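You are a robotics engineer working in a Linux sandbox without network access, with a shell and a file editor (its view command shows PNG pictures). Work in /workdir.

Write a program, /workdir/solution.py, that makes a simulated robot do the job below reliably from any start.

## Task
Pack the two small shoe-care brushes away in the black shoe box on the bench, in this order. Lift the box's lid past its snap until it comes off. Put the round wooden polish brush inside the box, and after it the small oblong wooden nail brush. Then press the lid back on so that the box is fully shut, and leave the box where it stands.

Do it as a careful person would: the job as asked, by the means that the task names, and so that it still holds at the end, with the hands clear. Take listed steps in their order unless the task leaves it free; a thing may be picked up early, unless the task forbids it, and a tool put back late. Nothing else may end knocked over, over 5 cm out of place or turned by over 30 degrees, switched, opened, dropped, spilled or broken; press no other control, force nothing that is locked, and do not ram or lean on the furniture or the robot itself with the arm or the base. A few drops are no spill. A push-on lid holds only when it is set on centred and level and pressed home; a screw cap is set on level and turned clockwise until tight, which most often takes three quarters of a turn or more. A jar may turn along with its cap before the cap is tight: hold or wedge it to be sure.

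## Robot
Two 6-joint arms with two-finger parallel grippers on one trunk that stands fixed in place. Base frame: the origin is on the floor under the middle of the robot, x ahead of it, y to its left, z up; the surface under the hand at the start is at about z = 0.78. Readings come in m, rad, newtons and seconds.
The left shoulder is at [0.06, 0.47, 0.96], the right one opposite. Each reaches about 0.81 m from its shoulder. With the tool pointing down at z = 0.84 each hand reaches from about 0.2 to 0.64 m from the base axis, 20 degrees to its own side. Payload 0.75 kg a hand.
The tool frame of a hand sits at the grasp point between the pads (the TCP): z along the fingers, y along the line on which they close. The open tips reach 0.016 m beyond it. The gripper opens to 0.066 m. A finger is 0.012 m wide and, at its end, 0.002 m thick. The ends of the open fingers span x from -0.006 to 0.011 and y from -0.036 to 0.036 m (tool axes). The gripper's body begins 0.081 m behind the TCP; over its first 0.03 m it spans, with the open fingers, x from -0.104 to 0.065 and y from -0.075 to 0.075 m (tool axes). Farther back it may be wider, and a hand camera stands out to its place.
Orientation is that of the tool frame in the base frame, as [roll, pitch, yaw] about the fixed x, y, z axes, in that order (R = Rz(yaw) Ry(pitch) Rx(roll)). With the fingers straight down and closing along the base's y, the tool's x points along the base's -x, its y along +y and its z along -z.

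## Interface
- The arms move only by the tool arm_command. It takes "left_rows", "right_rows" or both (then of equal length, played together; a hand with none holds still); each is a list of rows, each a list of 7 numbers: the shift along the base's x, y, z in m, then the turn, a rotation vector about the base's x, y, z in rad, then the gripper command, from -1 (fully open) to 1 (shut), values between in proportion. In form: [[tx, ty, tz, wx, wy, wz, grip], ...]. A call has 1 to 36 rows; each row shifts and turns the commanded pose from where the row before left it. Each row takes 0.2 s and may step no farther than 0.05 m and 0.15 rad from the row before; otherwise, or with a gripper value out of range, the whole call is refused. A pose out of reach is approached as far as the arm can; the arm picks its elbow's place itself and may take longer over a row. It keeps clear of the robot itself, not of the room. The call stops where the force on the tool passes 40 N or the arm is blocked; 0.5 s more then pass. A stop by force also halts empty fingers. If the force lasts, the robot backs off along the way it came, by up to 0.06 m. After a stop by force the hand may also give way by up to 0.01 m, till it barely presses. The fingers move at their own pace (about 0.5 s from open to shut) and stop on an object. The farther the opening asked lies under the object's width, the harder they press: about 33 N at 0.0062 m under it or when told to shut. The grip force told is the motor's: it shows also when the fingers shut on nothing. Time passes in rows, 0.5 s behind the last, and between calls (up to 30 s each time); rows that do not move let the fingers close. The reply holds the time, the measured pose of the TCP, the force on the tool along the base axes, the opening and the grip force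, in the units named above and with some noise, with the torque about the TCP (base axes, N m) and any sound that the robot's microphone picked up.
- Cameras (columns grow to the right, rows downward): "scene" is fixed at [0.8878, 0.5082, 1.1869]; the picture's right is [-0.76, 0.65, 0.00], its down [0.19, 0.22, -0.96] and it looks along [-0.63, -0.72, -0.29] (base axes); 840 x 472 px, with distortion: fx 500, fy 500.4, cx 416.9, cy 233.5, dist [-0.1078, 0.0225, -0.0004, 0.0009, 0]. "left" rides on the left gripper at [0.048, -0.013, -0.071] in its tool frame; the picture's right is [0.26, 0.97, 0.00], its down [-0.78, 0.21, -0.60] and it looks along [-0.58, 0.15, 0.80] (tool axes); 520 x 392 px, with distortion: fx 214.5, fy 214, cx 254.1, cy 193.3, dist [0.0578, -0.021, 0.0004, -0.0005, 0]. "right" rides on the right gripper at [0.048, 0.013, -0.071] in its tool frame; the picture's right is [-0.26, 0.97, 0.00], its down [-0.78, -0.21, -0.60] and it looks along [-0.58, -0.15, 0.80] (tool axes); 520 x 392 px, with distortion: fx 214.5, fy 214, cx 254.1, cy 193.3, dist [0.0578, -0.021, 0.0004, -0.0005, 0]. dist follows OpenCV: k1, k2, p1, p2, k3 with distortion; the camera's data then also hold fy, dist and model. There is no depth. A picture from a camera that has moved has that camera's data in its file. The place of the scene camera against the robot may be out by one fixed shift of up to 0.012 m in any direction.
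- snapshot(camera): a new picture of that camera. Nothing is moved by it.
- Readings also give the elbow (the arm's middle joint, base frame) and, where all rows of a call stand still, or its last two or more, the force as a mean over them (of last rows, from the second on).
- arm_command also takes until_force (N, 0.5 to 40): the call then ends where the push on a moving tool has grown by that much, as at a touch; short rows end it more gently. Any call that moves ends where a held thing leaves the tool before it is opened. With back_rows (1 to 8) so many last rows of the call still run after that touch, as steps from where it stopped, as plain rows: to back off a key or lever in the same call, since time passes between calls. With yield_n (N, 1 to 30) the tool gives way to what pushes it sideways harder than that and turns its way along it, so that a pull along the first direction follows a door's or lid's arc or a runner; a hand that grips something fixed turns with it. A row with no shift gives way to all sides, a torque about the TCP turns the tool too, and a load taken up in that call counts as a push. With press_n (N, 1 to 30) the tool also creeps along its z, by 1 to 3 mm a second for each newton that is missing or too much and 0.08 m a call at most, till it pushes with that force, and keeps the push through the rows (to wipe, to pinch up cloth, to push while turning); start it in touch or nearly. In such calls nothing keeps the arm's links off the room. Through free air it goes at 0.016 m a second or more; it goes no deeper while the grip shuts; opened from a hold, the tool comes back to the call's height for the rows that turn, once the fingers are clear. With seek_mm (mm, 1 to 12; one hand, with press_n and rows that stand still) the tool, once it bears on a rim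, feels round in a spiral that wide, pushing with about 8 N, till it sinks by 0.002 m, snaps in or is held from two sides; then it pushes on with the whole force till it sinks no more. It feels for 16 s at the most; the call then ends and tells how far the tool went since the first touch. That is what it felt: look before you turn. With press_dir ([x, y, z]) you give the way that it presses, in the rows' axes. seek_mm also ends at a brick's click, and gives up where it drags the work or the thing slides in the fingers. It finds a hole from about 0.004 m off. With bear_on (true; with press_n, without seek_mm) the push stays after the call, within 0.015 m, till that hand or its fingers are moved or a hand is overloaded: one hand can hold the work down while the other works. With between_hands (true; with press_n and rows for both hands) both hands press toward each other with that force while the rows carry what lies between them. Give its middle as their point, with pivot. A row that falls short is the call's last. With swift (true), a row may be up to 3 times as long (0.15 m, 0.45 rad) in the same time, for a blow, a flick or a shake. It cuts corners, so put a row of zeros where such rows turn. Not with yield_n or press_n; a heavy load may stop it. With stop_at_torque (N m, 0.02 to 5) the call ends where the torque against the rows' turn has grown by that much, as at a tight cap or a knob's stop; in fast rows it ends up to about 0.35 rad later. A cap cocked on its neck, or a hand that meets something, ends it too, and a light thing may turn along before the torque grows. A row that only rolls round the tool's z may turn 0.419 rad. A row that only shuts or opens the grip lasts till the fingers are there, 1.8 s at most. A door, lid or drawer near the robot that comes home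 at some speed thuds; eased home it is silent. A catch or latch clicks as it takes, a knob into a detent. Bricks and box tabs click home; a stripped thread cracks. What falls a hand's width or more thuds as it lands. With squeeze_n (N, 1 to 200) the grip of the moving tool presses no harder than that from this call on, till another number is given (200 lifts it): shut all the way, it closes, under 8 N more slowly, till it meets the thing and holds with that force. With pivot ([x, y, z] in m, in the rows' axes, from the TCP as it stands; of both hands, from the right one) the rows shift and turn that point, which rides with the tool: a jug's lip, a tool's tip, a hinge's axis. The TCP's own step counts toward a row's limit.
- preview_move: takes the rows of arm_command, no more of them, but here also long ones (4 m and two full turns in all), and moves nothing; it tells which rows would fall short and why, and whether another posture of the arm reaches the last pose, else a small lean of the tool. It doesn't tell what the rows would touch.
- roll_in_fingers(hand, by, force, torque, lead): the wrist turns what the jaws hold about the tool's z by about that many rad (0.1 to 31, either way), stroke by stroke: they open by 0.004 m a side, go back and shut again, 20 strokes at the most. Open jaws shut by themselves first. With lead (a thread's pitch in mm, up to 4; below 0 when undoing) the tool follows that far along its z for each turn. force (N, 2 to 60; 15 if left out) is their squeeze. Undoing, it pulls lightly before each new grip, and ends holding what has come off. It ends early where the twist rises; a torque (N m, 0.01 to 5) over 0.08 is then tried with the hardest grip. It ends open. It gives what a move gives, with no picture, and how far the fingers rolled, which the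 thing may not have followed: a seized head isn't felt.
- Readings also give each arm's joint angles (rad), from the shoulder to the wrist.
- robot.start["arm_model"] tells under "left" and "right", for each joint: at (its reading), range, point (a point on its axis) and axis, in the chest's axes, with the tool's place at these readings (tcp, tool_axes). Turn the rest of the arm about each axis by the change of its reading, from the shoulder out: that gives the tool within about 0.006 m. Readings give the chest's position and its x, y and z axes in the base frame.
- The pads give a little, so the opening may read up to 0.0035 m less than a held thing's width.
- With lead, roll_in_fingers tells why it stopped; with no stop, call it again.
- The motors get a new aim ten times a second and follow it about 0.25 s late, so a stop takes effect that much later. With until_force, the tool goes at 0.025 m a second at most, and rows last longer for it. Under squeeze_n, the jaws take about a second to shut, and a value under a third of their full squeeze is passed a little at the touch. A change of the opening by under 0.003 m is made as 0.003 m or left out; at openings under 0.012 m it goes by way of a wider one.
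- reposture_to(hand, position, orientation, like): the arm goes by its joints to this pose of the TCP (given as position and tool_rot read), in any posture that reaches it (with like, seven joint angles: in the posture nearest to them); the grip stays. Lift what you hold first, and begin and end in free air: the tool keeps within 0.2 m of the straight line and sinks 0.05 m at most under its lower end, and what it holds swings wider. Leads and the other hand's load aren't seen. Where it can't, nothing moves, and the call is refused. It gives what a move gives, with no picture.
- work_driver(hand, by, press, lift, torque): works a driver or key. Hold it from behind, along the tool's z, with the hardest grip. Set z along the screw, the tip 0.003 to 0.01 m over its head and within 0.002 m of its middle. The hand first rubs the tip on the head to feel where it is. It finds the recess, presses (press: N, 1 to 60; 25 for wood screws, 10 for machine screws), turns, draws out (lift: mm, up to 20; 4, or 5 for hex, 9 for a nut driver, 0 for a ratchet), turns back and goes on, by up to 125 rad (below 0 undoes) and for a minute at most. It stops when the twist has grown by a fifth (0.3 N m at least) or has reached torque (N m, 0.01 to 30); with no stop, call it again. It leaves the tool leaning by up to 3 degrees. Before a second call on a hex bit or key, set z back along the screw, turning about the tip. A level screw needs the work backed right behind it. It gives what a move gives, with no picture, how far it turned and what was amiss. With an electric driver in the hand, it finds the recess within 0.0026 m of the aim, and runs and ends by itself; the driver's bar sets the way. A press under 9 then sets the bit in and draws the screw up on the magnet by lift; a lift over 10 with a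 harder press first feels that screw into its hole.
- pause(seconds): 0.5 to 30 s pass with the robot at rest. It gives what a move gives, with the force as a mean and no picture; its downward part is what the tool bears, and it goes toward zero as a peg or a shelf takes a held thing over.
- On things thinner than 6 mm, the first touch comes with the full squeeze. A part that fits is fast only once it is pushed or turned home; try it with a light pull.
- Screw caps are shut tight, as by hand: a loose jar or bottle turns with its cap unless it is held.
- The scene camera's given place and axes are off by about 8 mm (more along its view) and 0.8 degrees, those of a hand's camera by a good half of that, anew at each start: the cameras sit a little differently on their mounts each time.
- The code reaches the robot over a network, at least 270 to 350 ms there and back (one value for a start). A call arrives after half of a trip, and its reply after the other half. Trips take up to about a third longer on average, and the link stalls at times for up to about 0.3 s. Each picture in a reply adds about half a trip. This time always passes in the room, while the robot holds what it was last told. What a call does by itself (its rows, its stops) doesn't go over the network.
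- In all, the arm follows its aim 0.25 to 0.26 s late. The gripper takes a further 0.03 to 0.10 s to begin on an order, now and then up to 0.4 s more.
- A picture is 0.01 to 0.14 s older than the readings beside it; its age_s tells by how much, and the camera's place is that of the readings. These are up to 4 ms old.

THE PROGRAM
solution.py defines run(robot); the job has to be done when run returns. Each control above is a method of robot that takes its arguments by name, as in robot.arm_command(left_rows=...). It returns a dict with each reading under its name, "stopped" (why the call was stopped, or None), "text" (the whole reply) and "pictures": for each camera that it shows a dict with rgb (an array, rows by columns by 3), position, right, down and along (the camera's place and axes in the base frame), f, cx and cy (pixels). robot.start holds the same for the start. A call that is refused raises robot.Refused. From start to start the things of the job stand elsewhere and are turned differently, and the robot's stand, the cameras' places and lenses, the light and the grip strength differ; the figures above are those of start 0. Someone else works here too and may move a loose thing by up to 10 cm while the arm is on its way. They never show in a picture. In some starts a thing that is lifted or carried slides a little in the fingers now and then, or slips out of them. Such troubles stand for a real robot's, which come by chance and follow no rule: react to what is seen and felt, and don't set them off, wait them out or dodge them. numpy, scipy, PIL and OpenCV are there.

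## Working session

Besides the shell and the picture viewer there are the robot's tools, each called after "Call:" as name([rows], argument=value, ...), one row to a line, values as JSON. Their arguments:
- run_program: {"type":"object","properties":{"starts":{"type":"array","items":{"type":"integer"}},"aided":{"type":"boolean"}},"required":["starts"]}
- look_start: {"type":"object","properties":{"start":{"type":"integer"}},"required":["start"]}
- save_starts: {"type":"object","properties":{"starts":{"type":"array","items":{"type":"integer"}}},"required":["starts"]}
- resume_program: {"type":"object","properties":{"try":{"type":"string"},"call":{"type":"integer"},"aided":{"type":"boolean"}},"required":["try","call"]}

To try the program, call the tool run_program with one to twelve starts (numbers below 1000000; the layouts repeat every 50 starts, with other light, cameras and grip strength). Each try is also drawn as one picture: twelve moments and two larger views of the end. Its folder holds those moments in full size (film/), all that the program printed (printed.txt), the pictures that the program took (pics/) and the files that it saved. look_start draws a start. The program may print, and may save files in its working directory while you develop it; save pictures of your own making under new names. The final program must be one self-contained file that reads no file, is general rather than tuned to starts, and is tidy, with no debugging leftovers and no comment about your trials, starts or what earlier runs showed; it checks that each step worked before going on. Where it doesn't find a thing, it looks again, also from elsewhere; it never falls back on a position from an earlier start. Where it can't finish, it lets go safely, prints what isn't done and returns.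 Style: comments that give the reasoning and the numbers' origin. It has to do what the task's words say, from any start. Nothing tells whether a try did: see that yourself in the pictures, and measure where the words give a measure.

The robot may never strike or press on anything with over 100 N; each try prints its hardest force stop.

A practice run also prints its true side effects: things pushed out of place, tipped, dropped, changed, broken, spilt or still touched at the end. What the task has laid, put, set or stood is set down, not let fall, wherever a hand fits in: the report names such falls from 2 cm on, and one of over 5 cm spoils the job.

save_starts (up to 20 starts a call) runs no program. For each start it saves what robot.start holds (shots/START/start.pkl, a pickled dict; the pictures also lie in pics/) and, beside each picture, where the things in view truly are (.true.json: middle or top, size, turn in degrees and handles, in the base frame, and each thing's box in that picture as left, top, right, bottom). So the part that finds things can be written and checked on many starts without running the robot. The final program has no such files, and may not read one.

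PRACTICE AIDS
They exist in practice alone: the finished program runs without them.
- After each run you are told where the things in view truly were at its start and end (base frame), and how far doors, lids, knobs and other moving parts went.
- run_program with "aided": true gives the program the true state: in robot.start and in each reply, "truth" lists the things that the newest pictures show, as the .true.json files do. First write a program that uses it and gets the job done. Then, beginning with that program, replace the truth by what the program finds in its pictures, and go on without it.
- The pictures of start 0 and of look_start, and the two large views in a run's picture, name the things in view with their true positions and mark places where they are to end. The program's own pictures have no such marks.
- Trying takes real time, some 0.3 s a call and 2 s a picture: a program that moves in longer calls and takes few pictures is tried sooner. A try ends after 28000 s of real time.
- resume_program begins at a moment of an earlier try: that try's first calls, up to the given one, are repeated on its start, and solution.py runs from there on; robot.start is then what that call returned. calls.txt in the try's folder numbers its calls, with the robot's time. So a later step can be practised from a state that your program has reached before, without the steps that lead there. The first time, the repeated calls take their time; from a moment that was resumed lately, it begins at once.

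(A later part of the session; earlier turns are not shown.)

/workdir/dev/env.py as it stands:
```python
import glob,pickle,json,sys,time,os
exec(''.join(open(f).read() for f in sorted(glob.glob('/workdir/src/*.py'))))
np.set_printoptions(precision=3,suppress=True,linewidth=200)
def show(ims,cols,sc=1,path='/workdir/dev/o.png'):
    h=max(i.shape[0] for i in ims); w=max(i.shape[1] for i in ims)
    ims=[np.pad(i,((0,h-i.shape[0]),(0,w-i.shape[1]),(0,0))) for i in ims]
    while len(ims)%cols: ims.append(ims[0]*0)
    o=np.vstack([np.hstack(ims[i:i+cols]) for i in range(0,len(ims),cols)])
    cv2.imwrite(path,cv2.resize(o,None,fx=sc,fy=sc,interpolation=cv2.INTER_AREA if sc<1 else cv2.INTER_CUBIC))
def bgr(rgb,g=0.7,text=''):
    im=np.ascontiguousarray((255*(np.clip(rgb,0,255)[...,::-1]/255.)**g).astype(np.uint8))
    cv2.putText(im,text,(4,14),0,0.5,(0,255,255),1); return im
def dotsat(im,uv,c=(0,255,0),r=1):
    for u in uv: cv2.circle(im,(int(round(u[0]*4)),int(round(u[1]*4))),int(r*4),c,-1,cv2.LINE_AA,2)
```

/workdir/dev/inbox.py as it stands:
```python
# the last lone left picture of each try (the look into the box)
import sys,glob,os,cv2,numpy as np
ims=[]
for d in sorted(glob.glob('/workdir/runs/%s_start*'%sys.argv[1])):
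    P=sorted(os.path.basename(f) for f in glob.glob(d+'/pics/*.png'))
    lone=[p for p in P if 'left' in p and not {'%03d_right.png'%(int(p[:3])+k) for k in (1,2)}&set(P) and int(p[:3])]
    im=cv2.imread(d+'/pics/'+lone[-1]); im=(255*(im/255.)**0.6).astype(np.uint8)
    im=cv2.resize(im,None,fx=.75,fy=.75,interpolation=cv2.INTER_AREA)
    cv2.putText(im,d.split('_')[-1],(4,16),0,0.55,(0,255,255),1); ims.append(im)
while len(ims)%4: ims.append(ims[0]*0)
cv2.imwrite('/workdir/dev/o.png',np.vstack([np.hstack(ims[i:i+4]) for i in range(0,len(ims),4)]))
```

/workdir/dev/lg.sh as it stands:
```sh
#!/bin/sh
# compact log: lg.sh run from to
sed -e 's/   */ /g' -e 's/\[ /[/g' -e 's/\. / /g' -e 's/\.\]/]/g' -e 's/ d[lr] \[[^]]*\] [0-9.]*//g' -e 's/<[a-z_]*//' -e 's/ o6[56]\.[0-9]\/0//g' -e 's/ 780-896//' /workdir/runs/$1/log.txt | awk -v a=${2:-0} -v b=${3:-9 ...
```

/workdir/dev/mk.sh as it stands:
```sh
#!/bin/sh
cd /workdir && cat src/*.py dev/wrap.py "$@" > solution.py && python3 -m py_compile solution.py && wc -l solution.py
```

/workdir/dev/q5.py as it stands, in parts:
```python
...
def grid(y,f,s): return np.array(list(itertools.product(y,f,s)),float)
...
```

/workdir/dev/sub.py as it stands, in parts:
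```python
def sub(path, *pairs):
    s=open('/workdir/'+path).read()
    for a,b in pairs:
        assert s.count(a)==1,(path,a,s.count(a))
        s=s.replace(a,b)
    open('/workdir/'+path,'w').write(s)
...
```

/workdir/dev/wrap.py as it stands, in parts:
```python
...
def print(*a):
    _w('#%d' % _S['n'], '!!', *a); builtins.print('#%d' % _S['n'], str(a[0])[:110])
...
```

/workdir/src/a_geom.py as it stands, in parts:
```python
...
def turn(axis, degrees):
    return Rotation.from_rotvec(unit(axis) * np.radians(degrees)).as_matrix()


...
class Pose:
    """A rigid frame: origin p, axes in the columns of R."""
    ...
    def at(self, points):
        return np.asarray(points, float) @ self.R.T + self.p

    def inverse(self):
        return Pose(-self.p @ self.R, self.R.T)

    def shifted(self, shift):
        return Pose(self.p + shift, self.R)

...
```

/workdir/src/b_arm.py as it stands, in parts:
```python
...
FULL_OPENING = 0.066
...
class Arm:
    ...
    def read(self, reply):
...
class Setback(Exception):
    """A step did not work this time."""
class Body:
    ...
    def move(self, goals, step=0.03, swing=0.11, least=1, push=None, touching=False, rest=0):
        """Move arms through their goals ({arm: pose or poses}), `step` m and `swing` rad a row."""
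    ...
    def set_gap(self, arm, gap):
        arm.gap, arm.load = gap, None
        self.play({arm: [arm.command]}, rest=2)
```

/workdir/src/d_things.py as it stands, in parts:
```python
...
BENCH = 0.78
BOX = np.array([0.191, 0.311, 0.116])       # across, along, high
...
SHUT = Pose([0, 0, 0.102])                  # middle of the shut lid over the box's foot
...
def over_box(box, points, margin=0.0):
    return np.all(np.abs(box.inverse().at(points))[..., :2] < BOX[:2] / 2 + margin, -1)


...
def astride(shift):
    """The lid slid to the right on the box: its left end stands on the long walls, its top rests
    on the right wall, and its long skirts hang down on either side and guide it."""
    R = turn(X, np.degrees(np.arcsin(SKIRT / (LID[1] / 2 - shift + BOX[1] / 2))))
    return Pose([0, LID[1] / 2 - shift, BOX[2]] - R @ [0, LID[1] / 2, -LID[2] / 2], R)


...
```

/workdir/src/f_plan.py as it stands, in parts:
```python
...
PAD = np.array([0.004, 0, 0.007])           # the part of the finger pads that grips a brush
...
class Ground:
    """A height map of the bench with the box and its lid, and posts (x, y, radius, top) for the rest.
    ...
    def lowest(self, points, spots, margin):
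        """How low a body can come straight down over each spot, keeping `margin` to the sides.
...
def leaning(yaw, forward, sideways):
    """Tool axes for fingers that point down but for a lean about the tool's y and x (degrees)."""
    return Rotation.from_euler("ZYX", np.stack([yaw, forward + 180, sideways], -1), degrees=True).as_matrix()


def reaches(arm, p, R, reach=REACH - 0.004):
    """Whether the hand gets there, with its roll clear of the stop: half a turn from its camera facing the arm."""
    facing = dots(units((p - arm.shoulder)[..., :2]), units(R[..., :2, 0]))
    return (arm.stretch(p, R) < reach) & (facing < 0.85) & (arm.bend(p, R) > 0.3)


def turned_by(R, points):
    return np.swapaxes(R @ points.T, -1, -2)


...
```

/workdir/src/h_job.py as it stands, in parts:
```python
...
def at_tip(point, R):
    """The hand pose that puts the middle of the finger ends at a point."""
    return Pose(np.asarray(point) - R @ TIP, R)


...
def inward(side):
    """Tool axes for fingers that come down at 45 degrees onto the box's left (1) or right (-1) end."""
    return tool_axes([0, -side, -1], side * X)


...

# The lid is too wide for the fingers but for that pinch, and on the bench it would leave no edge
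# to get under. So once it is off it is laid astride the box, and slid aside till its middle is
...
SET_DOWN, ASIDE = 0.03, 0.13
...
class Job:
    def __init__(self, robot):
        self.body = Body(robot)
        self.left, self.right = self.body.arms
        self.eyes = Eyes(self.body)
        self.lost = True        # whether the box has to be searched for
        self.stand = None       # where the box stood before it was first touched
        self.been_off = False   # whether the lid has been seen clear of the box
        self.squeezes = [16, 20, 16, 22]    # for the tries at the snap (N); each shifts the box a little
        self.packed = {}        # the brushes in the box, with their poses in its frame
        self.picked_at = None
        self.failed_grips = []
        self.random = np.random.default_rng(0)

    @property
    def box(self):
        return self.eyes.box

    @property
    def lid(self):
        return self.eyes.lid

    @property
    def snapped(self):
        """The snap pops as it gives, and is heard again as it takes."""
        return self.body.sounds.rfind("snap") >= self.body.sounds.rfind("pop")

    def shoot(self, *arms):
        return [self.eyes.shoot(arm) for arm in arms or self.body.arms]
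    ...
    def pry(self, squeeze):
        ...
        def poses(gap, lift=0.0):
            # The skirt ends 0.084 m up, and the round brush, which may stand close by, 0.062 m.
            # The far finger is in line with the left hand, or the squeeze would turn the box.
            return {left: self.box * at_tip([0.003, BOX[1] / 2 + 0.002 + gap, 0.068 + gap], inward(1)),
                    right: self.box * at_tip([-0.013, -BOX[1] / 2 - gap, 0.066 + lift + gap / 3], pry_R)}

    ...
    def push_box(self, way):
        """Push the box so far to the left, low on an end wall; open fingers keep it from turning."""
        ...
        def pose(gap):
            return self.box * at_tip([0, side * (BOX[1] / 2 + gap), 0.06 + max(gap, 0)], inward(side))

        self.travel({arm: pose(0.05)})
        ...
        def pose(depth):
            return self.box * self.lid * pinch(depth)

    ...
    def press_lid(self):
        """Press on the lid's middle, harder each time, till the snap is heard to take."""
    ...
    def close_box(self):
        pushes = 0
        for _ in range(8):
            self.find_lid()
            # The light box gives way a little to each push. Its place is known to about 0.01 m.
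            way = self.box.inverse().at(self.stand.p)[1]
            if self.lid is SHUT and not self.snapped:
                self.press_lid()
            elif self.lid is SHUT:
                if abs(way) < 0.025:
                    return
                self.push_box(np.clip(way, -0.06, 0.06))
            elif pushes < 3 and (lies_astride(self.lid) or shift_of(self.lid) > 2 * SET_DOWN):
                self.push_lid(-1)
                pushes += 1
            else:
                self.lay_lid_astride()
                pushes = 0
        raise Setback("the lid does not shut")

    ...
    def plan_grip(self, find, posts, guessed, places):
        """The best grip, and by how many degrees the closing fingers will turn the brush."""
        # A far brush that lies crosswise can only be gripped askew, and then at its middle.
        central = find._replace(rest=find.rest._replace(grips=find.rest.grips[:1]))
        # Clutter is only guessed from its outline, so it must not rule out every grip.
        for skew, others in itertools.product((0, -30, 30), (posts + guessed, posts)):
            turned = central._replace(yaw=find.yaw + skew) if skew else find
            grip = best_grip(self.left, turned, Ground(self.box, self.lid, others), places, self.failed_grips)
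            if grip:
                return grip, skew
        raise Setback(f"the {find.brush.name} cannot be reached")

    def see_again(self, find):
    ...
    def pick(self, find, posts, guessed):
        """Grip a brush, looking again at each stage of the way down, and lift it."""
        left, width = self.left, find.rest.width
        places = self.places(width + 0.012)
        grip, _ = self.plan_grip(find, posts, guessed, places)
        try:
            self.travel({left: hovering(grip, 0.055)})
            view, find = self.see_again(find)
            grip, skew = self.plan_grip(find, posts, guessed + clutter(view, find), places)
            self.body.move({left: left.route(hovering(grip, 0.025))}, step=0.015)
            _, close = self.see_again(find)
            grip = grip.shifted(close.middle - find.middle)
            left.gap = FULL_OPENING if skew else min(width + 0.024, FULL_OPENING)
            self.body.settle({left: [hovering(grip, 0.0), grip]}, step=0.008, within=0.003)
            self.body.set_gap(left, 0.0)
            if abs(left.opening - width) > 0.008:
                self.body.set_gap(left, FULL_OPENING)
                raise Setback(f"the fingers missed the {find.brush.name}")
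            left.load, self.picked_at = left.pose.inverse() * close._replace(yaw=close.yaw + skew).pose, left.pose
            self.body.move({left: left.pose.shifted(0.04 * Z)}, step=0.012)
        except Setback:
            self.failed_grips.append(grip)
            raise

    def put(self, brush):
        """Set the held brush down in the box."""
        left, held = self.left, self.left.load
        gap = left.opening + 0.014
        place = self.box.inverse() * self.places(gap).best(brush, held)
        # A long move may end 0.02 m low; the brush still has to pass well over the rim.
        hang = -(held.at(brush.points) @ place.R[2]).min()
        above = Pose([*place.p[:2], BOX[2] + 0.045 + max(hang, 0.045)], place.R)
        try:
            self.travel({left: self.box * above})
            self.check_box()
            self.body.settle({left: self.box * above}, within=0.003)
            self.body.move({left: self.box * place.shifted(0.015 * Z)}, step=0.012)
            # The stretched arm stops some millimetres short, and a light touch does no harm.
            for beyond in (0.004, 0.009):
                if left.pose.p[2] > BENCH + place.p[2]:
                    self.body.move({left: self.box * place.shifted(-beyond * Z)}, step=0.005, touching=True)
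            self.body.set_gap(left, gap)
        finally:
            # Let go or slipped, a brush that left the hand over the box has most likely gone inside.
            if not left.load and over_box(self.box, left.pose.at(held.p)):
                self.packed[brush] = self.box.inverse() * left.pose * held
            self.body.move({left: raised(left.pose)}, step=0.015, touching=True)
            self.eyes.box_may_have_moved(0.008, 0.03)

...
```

```bash
cd /workdir; cat > /tmp/ed.py <<'EOF'
from sub import s1 as sub
EOF
cat dev/sub.py; cat >> dev/q5.py <<'EOF'
EOF
cat > dev/q6.py <<'EOF'
exec(open('/workdir/dev/q5.py').read().split('out=[]')[0])
box=Pose([.517,-.091,BENCH],turn(Z,-1)); G=Ground(box,lid,[])
A=grid(range(0,360,5),range(-56,31,4),range(-24,25,4)); R=leaning(*A.T)
for spot in ([.657,.077],[.655,.074],[.659,.08]):
  p=np.array([*spot,BENCH+.049])-R@PAD; ok=np.flatnonzero(reaches(arm,p,R)); P=turned_by(R[ok],pts)
  for m in (.002,.004,.007,.01):
    good=np.ones(len(ok),bool)
    for back,up in ((0,0),(.025,.02),(.055,.02)):
        q=p[ok]+up*Z-back*R[ok][:,:,2]; good&=G.lowest(P,q[:,:2],m)<q[:,2]
    a=A[ok][good]; print(spot,m,len(a),a[np.argsort(np.abs(a[:,1])+np.abs(a[:,2]))][:8].astype(int).tolist())
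EOF
python3 dev/q6.py; grep -n "" runs/050_start2044/calls.txt | sed -n 58,80p
```

```text
def sub(path, *pairs):
    s=open('/workdir/'+path).read()
    for a,b in pairs:
        assert s.count(a)==1,(path,a,s.count(a))
        s=s.replace(a,b)
    open('/workdir/'+path,'w').write(s)
def s1(name,a,b): sub('src/'+name+'.py',(a,b))
[0.657, 0.077] 0.002 57 [[295, -52, 0], [285, -48, -8], [290, -56, 0], [295, -56, 0], [290, -52, -4], [300, -52, 4], [285, -52, -8], [270, -36, -24]]
[0.657, 0.077] 0.004 32 [[290, -56, 0], [280, -48, -12], [285, -56, -4], [290, -56, -4], [285, -52, -8], [295, -56, 4], [270, -44, -20], [265, -40, -24]]
[0.657, 0.077] 0.007 2 [[260, -52, -24], [260, -56, -24]]
[0.657, 0.077] 0.01 0 []
[0.655, 0.074] 0.002 24 [[290, -56, 0], [285, -56, -4], [295, -56, 4], [280, -56, -8], [300, -56, 8], [265, -40, -24], [265, -44, -24], [270, -52, -16]]
[0.655, 0.074] 0.004 8 [[270, -52, -16], [275, -56, -12], [260, -48, -24], [270, -56, -16], [265, -52, -20], [260, -52, -24], [265, -56, -20], [260, -56, -24]]
[0.655, 0.074] 0.007 0 []
[0.655, 0.074] 0.01 0 []
[0.659, 0.08] 0.002 94 [[305, -48, 4], [295, -52, 0], [295, -48, -4], [290, -44, -8], [300, -52, 0], [290, -52, -4], [305, -52, 4], [285, -44, -12]]
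[0.659, 0.08] 0.004 68 [[295, -52, 0], [295, -56, 0], [300, -52, 4], [290, -56, 0], [285, -48, -8], [290, -52, -4], [295, -52, -4], [270, -36, -24]]
[0.659, 0.08] 0.007 29 [[290, -56, 0], [285, -56, -4], [295, -56, 4], [265, -40, -24], [280, -56, -8], [270, -44, -20], [275, -48, -16], [300, -56, 8]]
[0.659, 0.08] 0.01 10 [[285, -56, -4], [275, -56, -12], [305, -56, 12], [265, -52, -20], [270, -56, -16], [260, -52, -24], [265, -56, -20], [315, -56, 20]]
58:58 94.3 s arm_command
59:59 94.6 s snapshot
60:60 95.1 s snapshot
61:61 97.0 s arm_command
62:62 100.4 s arm_command
63:63 102.1 s arm_command
64:64 105.1 s arm_command
65:65 106.6 s arm_command
66:66 108.3 s arm_command
67:67 109.7 s arm_command
68:68 112.4 s arm_command
69:69 112.8 s snapshot
70:70 113.3 s snapshot
71:71 119.9 s arm_command
72:72 120.2 s snapshot
73:73 125.5 s arm_command
74:74 125.8 s snapshot
75:75 136.2 s arm_command
76:76 136.6 s snapshot
77:77 144.1 s arm_command
78:78 144.5 s snapshot
79:79 150.5 s arm_command
80:80 150.8 s snapshot
```

```bash
cd /workdir; cat > /tmp/ed.py <<'EOF'
from sub import s1 as sub
sub('h_job', '''        self.packed = {}        # the brushes in the box, with their poses in its frame
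''', '''        self.packed = {}        # the brushes in the box, with their poses in its frame
        self.slipped = set()    # the brushes that last left the fingers before these were opened
''')
sub('h_job', '''            return self.box * at_tip([0, side * (BOX[1] / 2 + gap), 0.06 + max(gap, 0)], inward(side))
''', '''            return self.box * at_tip([0, side * (BOX[1] / 2 + gap), WALL_HOLD + max(gap, 0)], inward(side))
''')
sub('h_job', '''            # The skirt ends 0.084 m up, and the round brush, which may stand close by, 0.062 m.
            # The far finger is in line with the left hand, or the squeeze would turn the box.
            return {left: self.box * at_tip([0.003, BOX[1] / 2 + 0.002 + gap, 0.068 + gap], inward(1)),
''', '''            # The far finger is in line with the left hand, or the squeeze would turn the box.
            return {left: self.box * at_tip([0.003, BOX[1] / 2 + 0.002 + gap, WALL_HOLD + gap], inward(1)),
''')
sub('h_job', '''# The lid is too wide for the fingers''', '''# How high the fingers bear on the box's end walls: the lid's skirt ends 0.084 m up, and the round
# brush, which may stand close by, 0.062 m.
WALL_HOLD = 0.068
# The lid is too wide for the fingers''')
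sub('h_job', '''    @property
    def snapped(self):''', '''    @property
    def strayed(self):
        """How far the box stands to the right of where it stood; known to about 0.01 m."""
        return self.box.inverse().at(self.stand.p)[1]

    @property
    def snapped(self):''')
sub('h_job', '''            # The light box gives way a little to each push. Its place is known to about 0.01 m.
            way = self.box.inverse().at(self.stand.p)[1]
            if self.lid is SHUT and not self.snapped:
                self.press_lid()
            elif self.lid is SHUT:
                if abs(way) < 0.025:
                    return
                self.push_box(np.clip(way, -0.06, 0.06))
''', '''            if self.lid is SHUT and not self.snapped:
                self.press_lid()
            elif self.lid is SHUT:
                # The light box gives way a little to each push on it.
                if abs(self.strayed) < 0.022:
                    return
                self.push_box(np.clip(self.strayed, -0.06, 0.06))
''')
sub('h_job', '''        raise Setback(f"the {find.brush.name} cannot be reached")
''', '''        # The box may bar the leaning hand, above all from a brush behind its far left corner. It
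        # then has to make room, well within the 0.05 m allowed, and is pushed back once it is shut.
        if over_box(self.box, find.spot, 0.12) and self.strayed < 0.02:
            self.push_box(self.strayed - 0.035)
        raise Setback(f"the {find.brush.name} cannot be reached")
''')
sub('h_job', '''            self.body.move({left: left.pose.shifted(0.04 * Z)}, step=0.012)
''', '''            self.slipped.add(find.brush)
            self.body.move({left: left.pose.shifted(0.04 * Z)}, step=0.012)
''')
sub('h_job', '''            self.body.set_gap(left, gap)
        finally:
''', '''            self.body.set_gap(left, gap)
            self.slipped.discard(brush)
        finally:
''')
EOF
cd dev; PYTHONPATH=. python3 /tmp/ed.py; cd ..; grep -n "slipped" src/*.py; sed -n '/    def leave/,$p' src/h_job.py
```

```text
src/h_job.py:70:        self.slipped = set()    # the brushes that last left the fingers before these were opened
src/h_job.py:199:        # A lid that has slipped out of the fingers may lie on the rim anyhow.
src/h_job.py:251:            raise Setback("the lid has slipped out")
src/h_job.py:510:            self.slipped.add(find.brush)
src/h_job.py:534:            self.slipped.discard(brush)
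src/h_job.py:536:            # Let go or slipped, a brush that left the hand over the box has most likely gone inside.
    def leave(self):
        """Put back a brush that is still held, and take both hands clear."""
        if self.left.load:
            self.travel({self.left: self.picked_at.shifted(0.02 * Z)})
            self.body.move({self.left: self.picked_at}, step=0.005, touching=True)
            self.body.set_gap(self.left, FULL_OPENING)
        self.body.move({arm: raised(arm.pose) for arm in self.body.arms})

    def work(self):
        steps = [("take the lid off", self.open_box),
                 (f"put the {ROUND.name} in", lambda: self.pack(ROUND)),
                 (f"put the {NAIL.name} in", lambda: self.pack(NAIL)),
                 ("press the lid back on", self.close_box)]
        while steps and self.insist(steps[0][1]):
            steps.pop(0)
        self.lost = False
        self.insist(self.leave)
        print("Not done: " + "; ".join(name for name, _ in steps) if steps else "Done.")


def run(robot):
    Job(robot).work()
```

```bash
cd /workdir; cat > /tmp/ed.py <<'EOF'
from sub import s1 as sub
sub('h_job', '''        self.slipped = set()    # the brushes that last left the fingers before these were opened
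''', '''        self.lifted = set()     # the brushes that have been lifted and not set down since
''')
sub('h_job', 'self.slipped.add(', 'self.lifted.add(')
sub('h_job', 'self.slipped.discard(', 'self.lifted.discard(')
sub('h_job', '''        print("Not done: " + "; ".join(name for name, _ in steps) if steps else "Done.")
''', '''        # The hand does not fit down to a brush that lies flat in the box, so that one stays as it fell.
        undone = ([name for name, _ in steps]
                  or [f"set the {brush.name} down (it slipped and fell into the box)" for brush in self.lifted])
        print("Not done: " + "; ".join(undone) if undone else "Done.")
''')
EOF
cd dev; PYTHONPATH=. python3 /tmp/ed.py; cd ..
cat > dev/x_res.py <<'EOF'

# practice only: go on from a moment at which the lid lies aside
_init = Job.__init__
def _i(self, robot):
    _init(self, robot)
    self.body.sounds = "pop"; self.been_off = True; self.eyes.lid = astride(ASIDE)
    self.stand = Pose([*STAND, BENCH])
    self.body.set_gap(self.left, FULL_OPENING)
Job.__init__ = _i
_run0 = run
def run(robot):
    robot.start.setdefault('pictures', {})
    for side in ('left', 'right'):
        robot.start['pictures'][side] = robot.snapshot(camera=side)['pictures'][side]
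    _run0(robot)
STAND = (0.51, -0.1)
EOF
sh dev/mk.sh dev/x_res.py
```

```text
1965 solution.py
```

Call:
resume_program(try="050_start2044", call=77, aided=true)

```text
start 2044: the program ran to its end; ended at 409 s after 110 calls; force stops 0; side effects: none; picture: runs/057_start2044/film.png
truly, at the start (base frame, m): shoe box middle [0.51, -0.1, 0.838], turned -90.0 degrees; round polish brush middle [0.639, 0.173, 0.811], turned -170.0 degrees; nail brush middle [0.382, 0.187, 0.797], turned -77.0 degrees; box lid middle [0.51, -0.1, 0.882], turned -90.0 degrees
truly, at the end (base frame, m): shoe box middle [0.512, -0.088, 0.838], turned -91.0 degrees; box lid middle [0.512, -0.088, 0.882], turned -91.0 degrees
truly, parts that move: left bench drawer slides from 0 (shut) to 320 (open) mm: 0 at the start, 0 to 0 on the way, 0 at the end
#19 Setback: the round polish brush cannot be reached
#108 Done.
```

```bash
cd /workdir; sh dev/lg.sh 057_start2044 10 112 190 | grep -v -e "sight" -e "   miss" -e mount | head -130
```

```text
#10 171s travel L[377 129 986] F[0 -1 7] | 
#11 brushes nail0 [388 182 780] y102 s1.16 v1.00 roun0 [665 70 780] y-8 s0.83 v0.94
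#12 177s travel L[590 141 977] F[3 -1 6] | 
#13 brushes roun0 [667 68 780] y8 s0.93 v1.00
#14 184s travel L[526 116 906] F[2 -1 5] | 
#17 188s push_box L[522 32 862] F[-20 14 2] | lid[514 -263 886 y-91 t10 839-932] box[518 -132 838 y-91 t0]
#17 miss [1 -4 1] [-0.4 -0.5 0.1]
#18 190s draw_back L[519 49 854] F[22 -14 -6] | box[518 -133 838 y-91 t0]
#18 miss [3 -2 7] [-0.4 -0.5 0.2]
#19 192s draw_back L[519 96 851] F[19 -11 -7] | 
#19 miss [3 -2 3] [-0.5 -0.6 0.1]
#19 !! Setback: the round polish brush cannot be reached
#20 197s travel L[248 198 1044] F[8 -11 3] | 
#21 brushes nail0 [391 185 780] y104 s1.15 v1.00
#22 202s travel L[378 129 988] F[0 -1 6] | 
#23 brushes nail0 [387 184 780] y103 s1.14 v1.00 roun0 [658 71 780] y-8 s0.93 v1.00
#24 209s travel L[582 146 978] F[3 -1 5] | 
#25 brushes roun0 [663 71 780] y8 s0.93 v1.00
#26 215s travel L[625 98 892] F[3 -2 5] | 
#27 brushes~ roun0 [666 69 780] y19 s0.67 v0.97
#28 218s pick L[646 79 872] F[-22 16 2] | 
#29 brushes~ roun0 [661 71 781] y14 s0.65 v0.96
#30 220s pick L[656 68 833] F[-7 4 5] o57.0/0 | 
#31 222s pick L[658 71 833] F[-11 7 3] o57.0/0 | 
#32 223s pick L[660 71 836] F[-22 16 1] o57.0/0 | 
#33 224s pick L[660 69 838] F[-8 6 2] o30.0/33 | round[656 76 812 y-171 t2 780-843]
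#34 226s pick L[659 70 868] F[1 0 -9] o30.0/33 | round[655 76 843 y-171 t2 811-874]
#34 place hand [518 -28 869] brush [518 -21 843] tilt 18 stretch 0.592
#35 230s travel L[520 -29 1003] F[-13 14 -7] o30.0/33 | round[519 -23 977 y162 t10 941-1012]
#38 232s put L[518 -32 998] F[10 -10 1] o29.9/33 | round[517 -26 970 y162 t10 934-1005]
#39 234s put L[520 -31 1005] F[10 -13 -2] o29.9/33 | round[519 -25 976 y162 t10 940-1012]
#40 235s put L[520 -30 1004] F[23 -24 4] o29.9/33 | round[520 -25 976 y162 t10 940-1012]
#41 236s put L[518 -29 1003] F[20 -23 0] o29.9/33 | round[518 -24 974 y161 t10 939-1010]
#42 239s put L[518 -26 892] F[3 -4 6] o29.9/33 | round[513 -15 863 y163 t17 825-902]
#43 241s put L[519 -29 865] F[-22 24 -1] o29.9/33 | round[513 -16 837 y161 t19 798-876]
#43 miss [0 -1 0] [-0.4 0 0.4]
#44 243s put L[518 -29 866] F[-22 24 0] o43.9/0 | round[511 -2 815 y160 t0 784-846]
#45 245s put L[519 -32 995] F[14 -12 -1] o43.9/0 | 
#45 miss [0 2 5] [11.2 10.1 0.2]
#46 248s travel L[438 -19 979] F[4 -4 5] | 
#47 brushes roun0 [522 -8 780] y0 s0.91 v0.95
#48 253s travel L[251 197 1053] F[9 -12 3] | 
#49 brushes nail0 [386 185 780] y103 s1.16 v1.00
#50 259s travel L[377 132 986] F[-2 0 4] | 
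#51 brushes nail0 [388 183 780] y103 s1.16 v1.00
#52 272s travel L[381 251 876] F[1 -1 6] | 
#53 brushes~ nail0 [388 183 780] y102 s1.00 v0.79
#54 278s pick L[384 234 844] F[-10 6 4] | 
#55 brushes~ nail0 [386 189 780] y103 s0.98 v0.91
#56 280s pick L[378 226 803] F[3 0 6] o60.0/0 | 
#57 282s pick L[377 226 802] F[-4 1 3] o35.5/33 | nail[381 187 797 y-77 t0 780-814]
#58 284s pick L[377 226 843] F[-1 1 -9] o35.5/33 | nail[381 187 838 y-77 t1 821-855]
#58 place hand [499 -52 870] brush [486 -43 835] tilt 60 stretch 0.592
#59 292s travel L[501 -50 1003] F[-8 9 0] o35.5/33 | nail[487 -44 960 y152 t75 907-1012]
#62 294s put L[500 -52 1007] F[19 -20 3] o35.5/33 | nail[489 -44 964 y153 t75 911-1016]
#63 295s put L[500 -54 1014] F[21 -23 4] o35.5/33 | nail[488 -46 970 y152 t76 918-1023]
#64 296s put L[499 -54 1017] F[22 -24 2] o35.5/33 | nail[488 -47 973 y153 t76 921-1025]
#65 300s put L[496 -51 889] F[-11 11 0] o35.5/33 | nail[478 -34 848 y143 t61 796-900]
#66 301s put L[498 -50 870] F[-18 21 4] o35.4/33 | nail[479 -31 830 y141 t58 778-882]
#66 miss [1 -4 -4] [-0.5 0.3 -0.5]
#67 303s put L[500 -52 869] F[-7 10 6] o35.4/33 | nail[480 -33 829 y140 t55 778-881]
#67 miss [-1 -1 -8] [0.4 0.6 -0.1]
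#68 305s put L[499 -52 861] F[-19 22 0] o49.2/0 | lid[514 -260 885 y-91 t10 839-932] box[516 -128 838 y-91 t0] round[508 2 815 y159 t0 784-846] nail[483 -42 801 y134 t0 784-818]
#69 308s put L[497 -51 992] F[4 -4 -7] o49.4/0 | 
#69 miss [2 -1 8] [10.7 9 -0.3]
#70 312s travel L[473 16 984] F[2 -3 7] | 
#71 brushes roun0 [517 -5 780] y-4 s1.05 v1.00 nail0 [486 -45 780] y135 s0.74 v1.00
#72 318s travel L[381 6 1065] F[0 0 -9] R[508 -506 903] F[-13 6 5] | 
#75 329s travel R[500 -475 889] F[2 -1 6] | 
#78 331s push_lid R[508 -448 869] F[2 -2 6] o0.0/26 | 
#79 332s push_lid R[508 -448 869] F[-1 -1 -6] o0.0/26 | 
#80 334s push_lid R[510 -447 870] F[0 0 -8] o0.0/26 | 
#81 339s push_lid R[518 -305 892] F[-1 -2 -5] o0.0/26 | lid[516 -123 883 y-90 t0 865-901] box[516 -123 838 y-91 t0] round[507 6 815 y159 t0 784-846] nail[483 -38 801 y134 t0 784-818]
#81 miss [-4 1 -5] [-0.1 0.4 0.4]
#82 344s push_lid R[518 -302 887] F[-1 0 -10] o0.0/26 | lid[516 -122 891 y-91 t3 863-918] round[507 7 815 y159 t0 784-846] nail[483 -37 801 y134 t0 784-818]
#82 miss [0 1 -1] [-0 -0.4 -0 ]
#83 346s draw_back R[517 -316 889] F[13 2 -5] o0.0/26 | lid[516 -123 883 y-91 t0 865-901]
#83 miss [1 -1 -2] [-0.4 0.4 -0.4]
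#84 347s draw_back R[514 -360 890] F[-5 1 -6] o0.0/26 | 
#84 miss [1 -1 -1] [-0.2 -0.2 -0.3]
#85 352s travel L[380 7 1061] F[0 0 2] R[514 -508 905] F[-14 7 5] | 
#88 359s travel L[406 147 1066] F[8 -8 0] R[509 -138 945] F[2 1 5] o0.0/24 | 
#89 361s press_lid R[513 -133 918] F[-5 -4 5] o0.0/24 | 
#90 363s press_lid R[514 -133 918] F[-12 -9 5] o0.0/24 | lid[517 -122 883 y-91 t0 865-901]
#91 >> ['heard: snap']
#91 365s press_lid R[513 -133 917] F[-12 -8 10] o0.0/23 | lid[516 -122 882 y-91 t0 864-900] box[516 -122 838 y-91 t0] round[508 7 815 y159 t0 784-846]
#92 367s press_lid R[514 -132 917] F[-6 -4 13] o0.0/23 | lid[517 -122 882 y-91 t0 864-900] box[517 -122 838 y-91 t0] round[508 8 815 y159 t0 784-846]
#93 370s press_lid R[514 -132 917] F[6 4 13] o0.0/23 | 
#94 372s press_lid R[513 -133 917] F[6 3 18] o0.0/24 | 
#95 373s press_lid R[515 -131 964] F[1 1 -8] o0.0/24 | lid[511 -126 882 y-91 t0 864-900] box[511 -126 838 y-91 t0] round[503 4 815 y159 t0 784-846] nail[478 -40 801 y134 t0 784-818]
#95 miss [1 0 2] [0.4 -0.3 -0.5]
#96 378s travel L[380 7 1070] F[-11 16 -7] R[514 -371 907] F[-7 1 4] | 
#99 388s travel R[506 -345 913] F[3 -2 5] | 
#102 393s push_box R[510 -266 860] F[-13 -3 4] | lid[512 -88 882 y-91 t0 864-900] box[512 -88 838 y-91 t0] round[503 42 815 y159 t0 784-846] nail[479 -3 801 y134 t0 784-818]
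#102 miss [0 3 2] [0.3 -0.4 0.3]
#103 395s draw_back R[509 -283 858] F[14 3 -6] | 
#103 miss [1 2 2] [0.2 -0.3 -0.3]
#104 396s draw_back R[506 -329 853] F[15 1 -8] | 
#104 miss [2 1 4] [0.4 -0.3 -0.4]
#105 402s travel L[385 32 1070] F[4 -6 -3] R[509 -342 901] F[-13 0 5] | 
#108 408s leave L[386 32 1068] F[12 -16 9] R[508 -342 1001] F[0 2 -7] | 
#108 !! Done.
end lid[512 -88 882 y-91 t0 864-900] box[512 -88 838 y-91 t0] round[503 42 815 y159 t0 784-846] nail[479 -3 801 y134 t0 784-818]
```

View /workdir/runs/057_start2044/film.png

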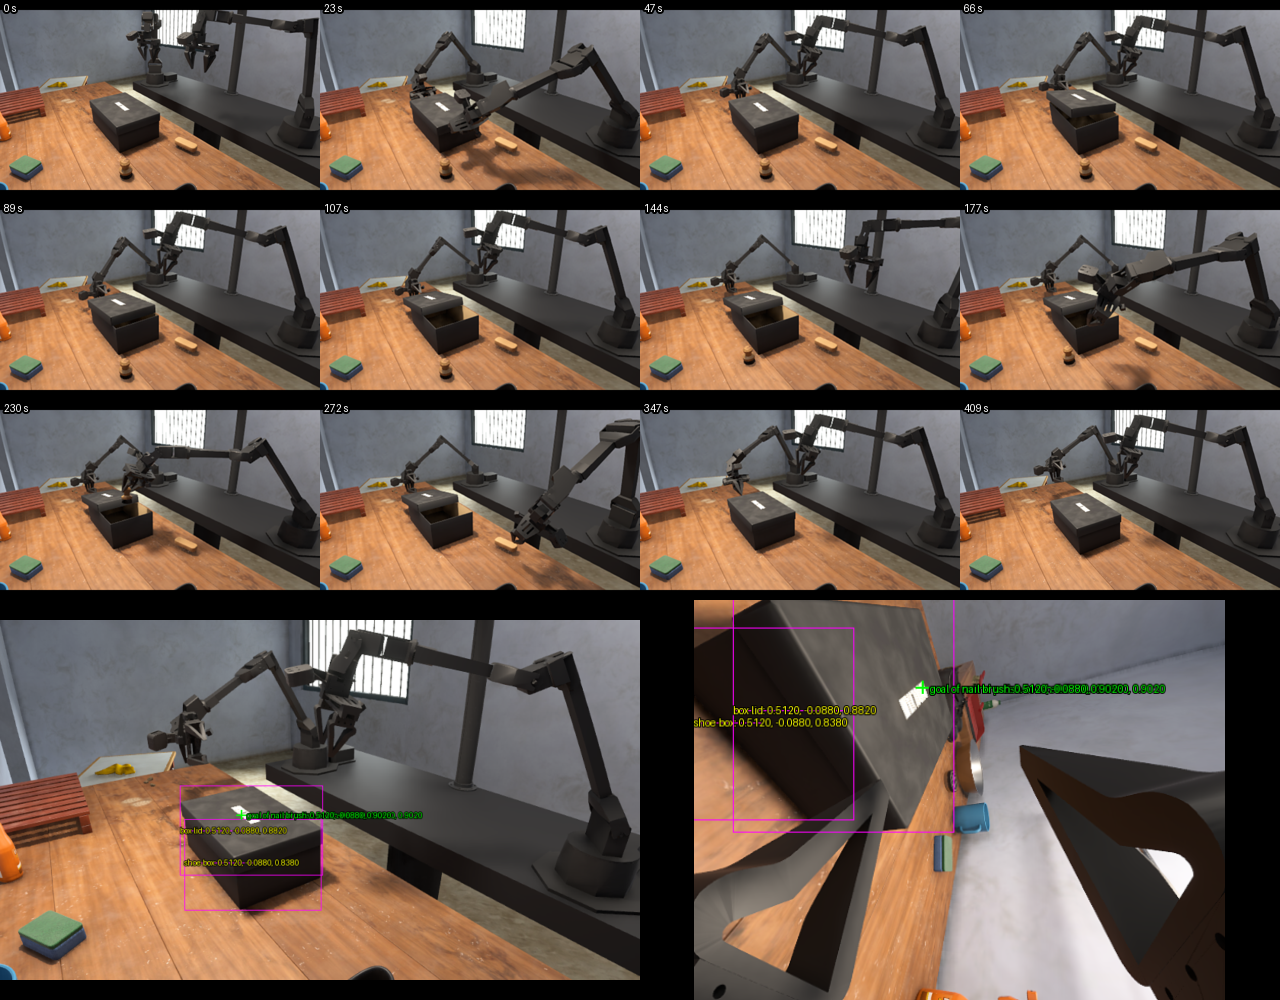

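```bash
cd /workdir; cat src/*.py > solution.py; awk 'length>120' solution.py; python3 -m py_compile solution.py && cp solution.py old/final_c.py; grep -l "left the tool" runs/*/printed.txt | tr '\n' ' '; ls -d runs/* | wc -l
```

```text
runs/018_start12/printed.txt runs/019_start12/printed.txt runs/021_start0/printed.txt runs/021_start14/printed.txt runs/021_start51/printed.txt runs/023_start6/printed.txt runs/025_start6/printed.txt runs/025_start9/printed.txt runs/037_start200/printed.txt runs/037_start201/printed.txt runs/037_start202/printed.txt runs/037_start205/printed.txt runs/037_start206/printed.txt runs/037_start207/printed.txt runs/037_start208/printed.txt runs/037_start209/printed.txt runs/037_start211/printed.txt runs/037_start212/printed.txt runs/038_start201/printed.txt runs/038_start202/printed.txt runs/038_start206/printed.txt runs/038_start207/printed.txt runs/038_start210/printed.txt runs/038_start212/printed.txt runs/038_start213/printed.txt runs/038_start215/printed.txt runs/038_start216/printed.txt runs/038_start217/printed.txt runs/039_start202/printed.txt runs/039_start206/printed.txt runs/039_start207/printed.txt runs/039_start210/printed.txt runs/039_start212/printed.txt runs/039_start213/printed.txt runs/041_start257/printed.txt runs/047_start1041/printed.txt runs/047_start1048/printed.txt runs/047_start49/printed.txt runs/049_start1041/printed.txt runs/050_start2022/printed.txt runs/053_start2022/printed.txt runs/054_start2022/printed.txt runs/056_start2022/printed.txt 239
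```

Call:
run_program(starts=[3044,3022,3000,3004,3006,3010,3013,3015,3017,3024,3027,3031])

```text
start 3044: the program ran to its end; ended at 308 s after 146 calls; force stops 0; side effects: none; picture: runs/058_start3044/film.png
truly, at the start (base frame, m): shoe box middle [0.51, -0.1, 0.838], turned -90.0 degrees; round polish brush middle [0.639, 0.173, 0.811], turned -170.0 degrees; nail brush middle [0.382, 0.187, 0.797], turned -77.0 degrees; box lid middle [0.51, -0.1, 0.882], turned -90.0 degrees
truly, at the end (base frame, m): shoe box middle [0.509, -0.094, 0.838], turned -89.0 degrees; box lid middle [0.509, -0.094, 0.882], turned -89.0 degrees
truly, parts that move: left bench drawer slides from 0 (shut) to 320 (open) mm: 0 at the start, 0 to 0 on the way, 0 at the end
Setback: the nail brush is not where it was
Done.

start 3022: the program ran to its end; ended at 290 s after 132 calls; force stops 0; side effects: none; picture: runs/058_start3022/film.png
truly, at the start (base frame, m): shoe box middle [0.46, -0.05, 0.838], turned -90.0 degrees; round polish brush middle [0.482, 0.343, 0.811], turned 179.0 degrees; nail brush middle [0.477, 0.231, 0.797], turned -58.0 degrees; box lid middle [0.46, -0.05, 0.882], turned -90.0 degrees; black school shoe middle [0.611, 0.437, 0.822], turned -89.0 degrees
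truly, at the end (base frame, m): shoe box middle [0.464, -0.052, 0.838], turned -89.0 degrees; box lid middle [0.464, -0.052, 0.882], turned -89.0 degrees
truly, parts that move: left bench drawer slides from 0 (shut) to 320 (open) mm: 0 at the start, 0 to 0 on the way, 0 at the end
Done.

start 3000: the program ran to its end; ended at 283 s after 141 calls; force stops 0; side effects: none; picture: runs/058_start3000/film.png
truly, at the start (base frame, m): shoe box middle [0.51, -0.1, 0.838], turned -90.0 degrees; round polish brush middle [0.572, 0.146, 0.811], turned 137.0 degrees; nail brush middle [0.475, 0.135, 0.797], turned 118.0 degrees; box lid middle [0.51, -0.1, 0.882], turned -90.0 degrees
truly, at the end (base frame, m): shoe box middle [0.51, -0.102, 0.838], turned -88.0 degrees; box lid middle [0.51, -0.102, 0.882], turned -88.0 degrees
truly, parts that move: left bench drawer slides from 0 (shut) to 320 (open) mm: 0 at the start, 0 to 0 on the way, 0 at the end
Done.

start 3004: the program ran to its end; ended at 296 s after 140 calls; force stops 0; side effects: none; picture: runs/058_start3004/film.png
truly, at the start (base frame, m): shoe box middle [0.46, -0.05, 0.838], turned -90.0 degrees; round polish brush middle [0.646, 0.196, 0.811], turned -56.0 degrees; nail brush middle [0.437, 0.291, 0.797], turned -82.0 degrees; box lid middle [0.46, -0.05, 0.882], turned -90.0 degrees
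truly, at the end (base frame, m): shoe box middle [0.466, -0.049, 0.838], turned -90.0 degrees; box lid middle [0.466, -0.049, 0.882], turned -90.0 degrees
Done.

start 3006: the program ran to its end; ended at 320 s after 153 calls; force stops 0; side effects: none; picture: runs/058_start3006/film.png
truly, at the start (base frame, m): shoe box middle [0.51, -0.1, 0.838], turned -90.0 degrees; round polish brush middle [0.575, 0.17, 0.811], turned 170.0 degrees; nail brush middle [0.367, 0.073, 0.797], turned 68.0 degrees; box lid middle [0.51, -0.1, 0.882], turned -90.0 degrees
truly, at the end (base frame, m): shoe box middle [0.51, -0.098, 0.838], turned -91.0 degrees; box lid middle [0.51, -0.098, 0.882], turned -91.0 degrees
truly, parts that move: left bench drawer slides from 0 (shut) to 320 (open) mm: 0 at the start, 0 to 0 on the way, 0 at the end; right bench drawer slides from 0 (shut) to 320 (open) mm: 0 at the start, 0 to 0 on the way, 0 at the end
Setback: the round polish brush is not where it was
Done.

start 3010: the program ran to its end; ended at 294 s after 140 calls; force stops 0; side effects: none; picture: runs/058_start3010/film.png
truly, at the start (base frame, m): shoe box middle [0.46, -0.1, 0.838], turned -90.0 degrees; round polish brush middle [0.568, 0.212, 0.811], turned 108.0 degrees; nail brush middle [0.496, 0.119, 0.797], turned 1.0 degrees; box lid middle [0.46, -0.1, 0.882], turned -90.0 degrees
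truly, at the end (base frame, m): shoe box middle [0.463, -0.098, 0.838], turned -89.0 degrees; box lid middle [0.463, -0.098, 0.882], turned -89.0 degrees
truly, parts that move: left bench drawer slides from 0 (shut) to 320 (open) mm: 0 at the start, 0 to 0 on the way, 0 at the end
Done.

start 3013: the program ran to its end; ended at 353 s after 156 calls; force stops 0; side effects: nail brush was let fall 3 cm into its place; picture: runs/058_start3013/film.png
truly, at the start (base frame, m): shoe box middle [0.46, -0.15, 0.838], turned -90.0 degrees; round polish brush middle [0.505, 0.221, 0.811], turned -42.0 degrees; nail brush middle [0.528, 0.106, 0.797], turned -107.0 degrees; box lid middle [0.46, -0.15, 0.882], turned -90.0 degrees
truly, at the end (base frame, m): shoe box middle [0.461, -0.139, 0.838], turned -89.0 degrees; box lid middle [0.461, -0.139, 0.882], turned -89.0 degrees
Setback: stopped in row 5 (left hand): the held thing left the tool
Done.

start 3015: the program ran to its end; ended at 317 s after 152 calls; force stops 0; side effects: nail brush was let fall 2 cm into its place; picture: runs/058_start3015/film.png
truly, at the start (base frame, m): shoe box middle [0.46, -0.1, 0.838], turned -90.0 degrees; round polish brush middle [0.619, 0.138, 0.811], turned 152.0 degrees; nail brush middle [0.379, 0.211, 0.797], turned -96.0 degrees; box lid middle [0.46, -0.1, 0.882], turned -90.0 degrees
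truly, at the end (base frame, m): shoe box middle [0.459, -0.095, 0.838], turned -91.0 degrees; box lid middle [0.459, -0.095, 0.882], turned -91.0 degrees
truly, parts that move: left bench drawer slides from 0 (shut) to 320 (open) mm: 0 at the start, 0 to 0 on the way, 0 at the end
Done.

start 3017: the program ran to its end; ended at 275 s after 140 calls; force stops 0; side effects: none; picture: runs/058_start3017/film.png
truly, at the start (base frame, m): shoe box middle [0.51, -0.1, 0.838], turned -90.0 degrees; round polish brush middle [0.637, 0.165, 0.811], turned 93.0 degrees; nail brush middle [0.501, 0.193, 0.797], turned 92.0 degrees; box lid middle [0.51, -0.1, 0.882], turned -90.0 degrees
truly, at the end (base frame, m): shoe box middle [0.515, -0.097, 0.838], turned -91.0 degrees; box lid middle [0.515, -0.097, 0.882], turned -91.0 degrees; right bench drawer middle [0.497, -0.51, 0.672], slid to 0.0 (shut 0.0, open 0.32); left bench drawer middle [0.498, 0.15, 0.672], slid to 0.0 (shut 0.0, open 0.32)
truly, parts that move: right bench drawer slides from 0 (shut) to 320 (open) mm: 0 at the start, 0 to 0 on the way, 0 at the end; left bench drawer slides from 0 (shut) to 320 (open) mm: 0 at the start, 0 to 0 on the way, 0 at the end
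Done.

start 3024: the program ran to its end; ended at 280 s after 139 calls; force stops 0; side effects: none; picture: runs/058_start3024/film.png
truly, at the start (base frame, m): shoe box middle [0.46, -0.15, 0.838], turned -90.0 degrees; round polish brush middle [0.564, 0.075, 0.811], turned -7.0 degrees; nail brush middle [0.297, 0.095, 0.797], turned 74.0 degrees; box lid middle [0.46, -0.15, 0.882], turned -90.0 degrees
truly, at the end (base frame, m): shoe box middle [0.46, -0.146, 0.838], turned -91.0 degrees; box lid middle [0.46, -0.146, 0.882], turned -91.0 degrees
Done.

start 3027: the program ran to its end; ended at 298 s after 140 calls; force stops 0; side effects: none; picture: runs/058_start3027/film.png
truly, at the start (base frame, m): shoe box middle [0.46, -0.15, 0.838], turned -90.0 degrees; round polish brush middle [0.622, 0.142, 0.811], turned -94.0 degrees; nail brush middle [0.314, 0.128, 0.797], turned 163.0 degrees; box lid middle [0.46, -0.15, 0.882], turned -90.0 degrees
truly, at the end (base frame, m): shoe box middle [0.461, -0.142, 0.838], turned -91.0 degrees; box lid middle [0.461, -0.142, 0.882], turned -90.0 degrees
truly, parts that move: left bench drawer slides from 0 (shut) to 320 (open) mm: 0 at the start, 0 to 0 on the way, 0 at the end
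Done.

start 3031: the program ran to its end; ended at 291 s after 141 calls; force stops 0; side effects: none; picture: runs/058_start3031/film.png
truly, at the start (base frame, m): shoe box middle [0.51, -0.1, 0.838], turned -90.0 degrees; round polish brush middle [0.548, 0.275, 0.811], turned -150.0 degrees; nail brush middle [0.368, 0.15, 0.797], turned -71.0 degrees; box lid middle [0.51, -0.1, 0.882], turned -90.0 degrees
truly, at the end (base frame, m): shoe box middle [0.515, -0.103, 0.838], turned -90.0 degrees; box lid middle [0.515, -0.103, 0.882], turned -90.0 degrees
truly, parts that move: right bench drawer slides from 0 (shut) to 320 (open) mm: 0 at the start, 0 to 0 on the way, 0 at the end; left bench drawer slides from 0 (shut) to 320 (open) mm: 0 at the start, 0 to 0 on the way, 0 at the end
Done.
```

```bash
cd /workdir; python3 dev/inbox.py 058
```

```text
(no output)
```

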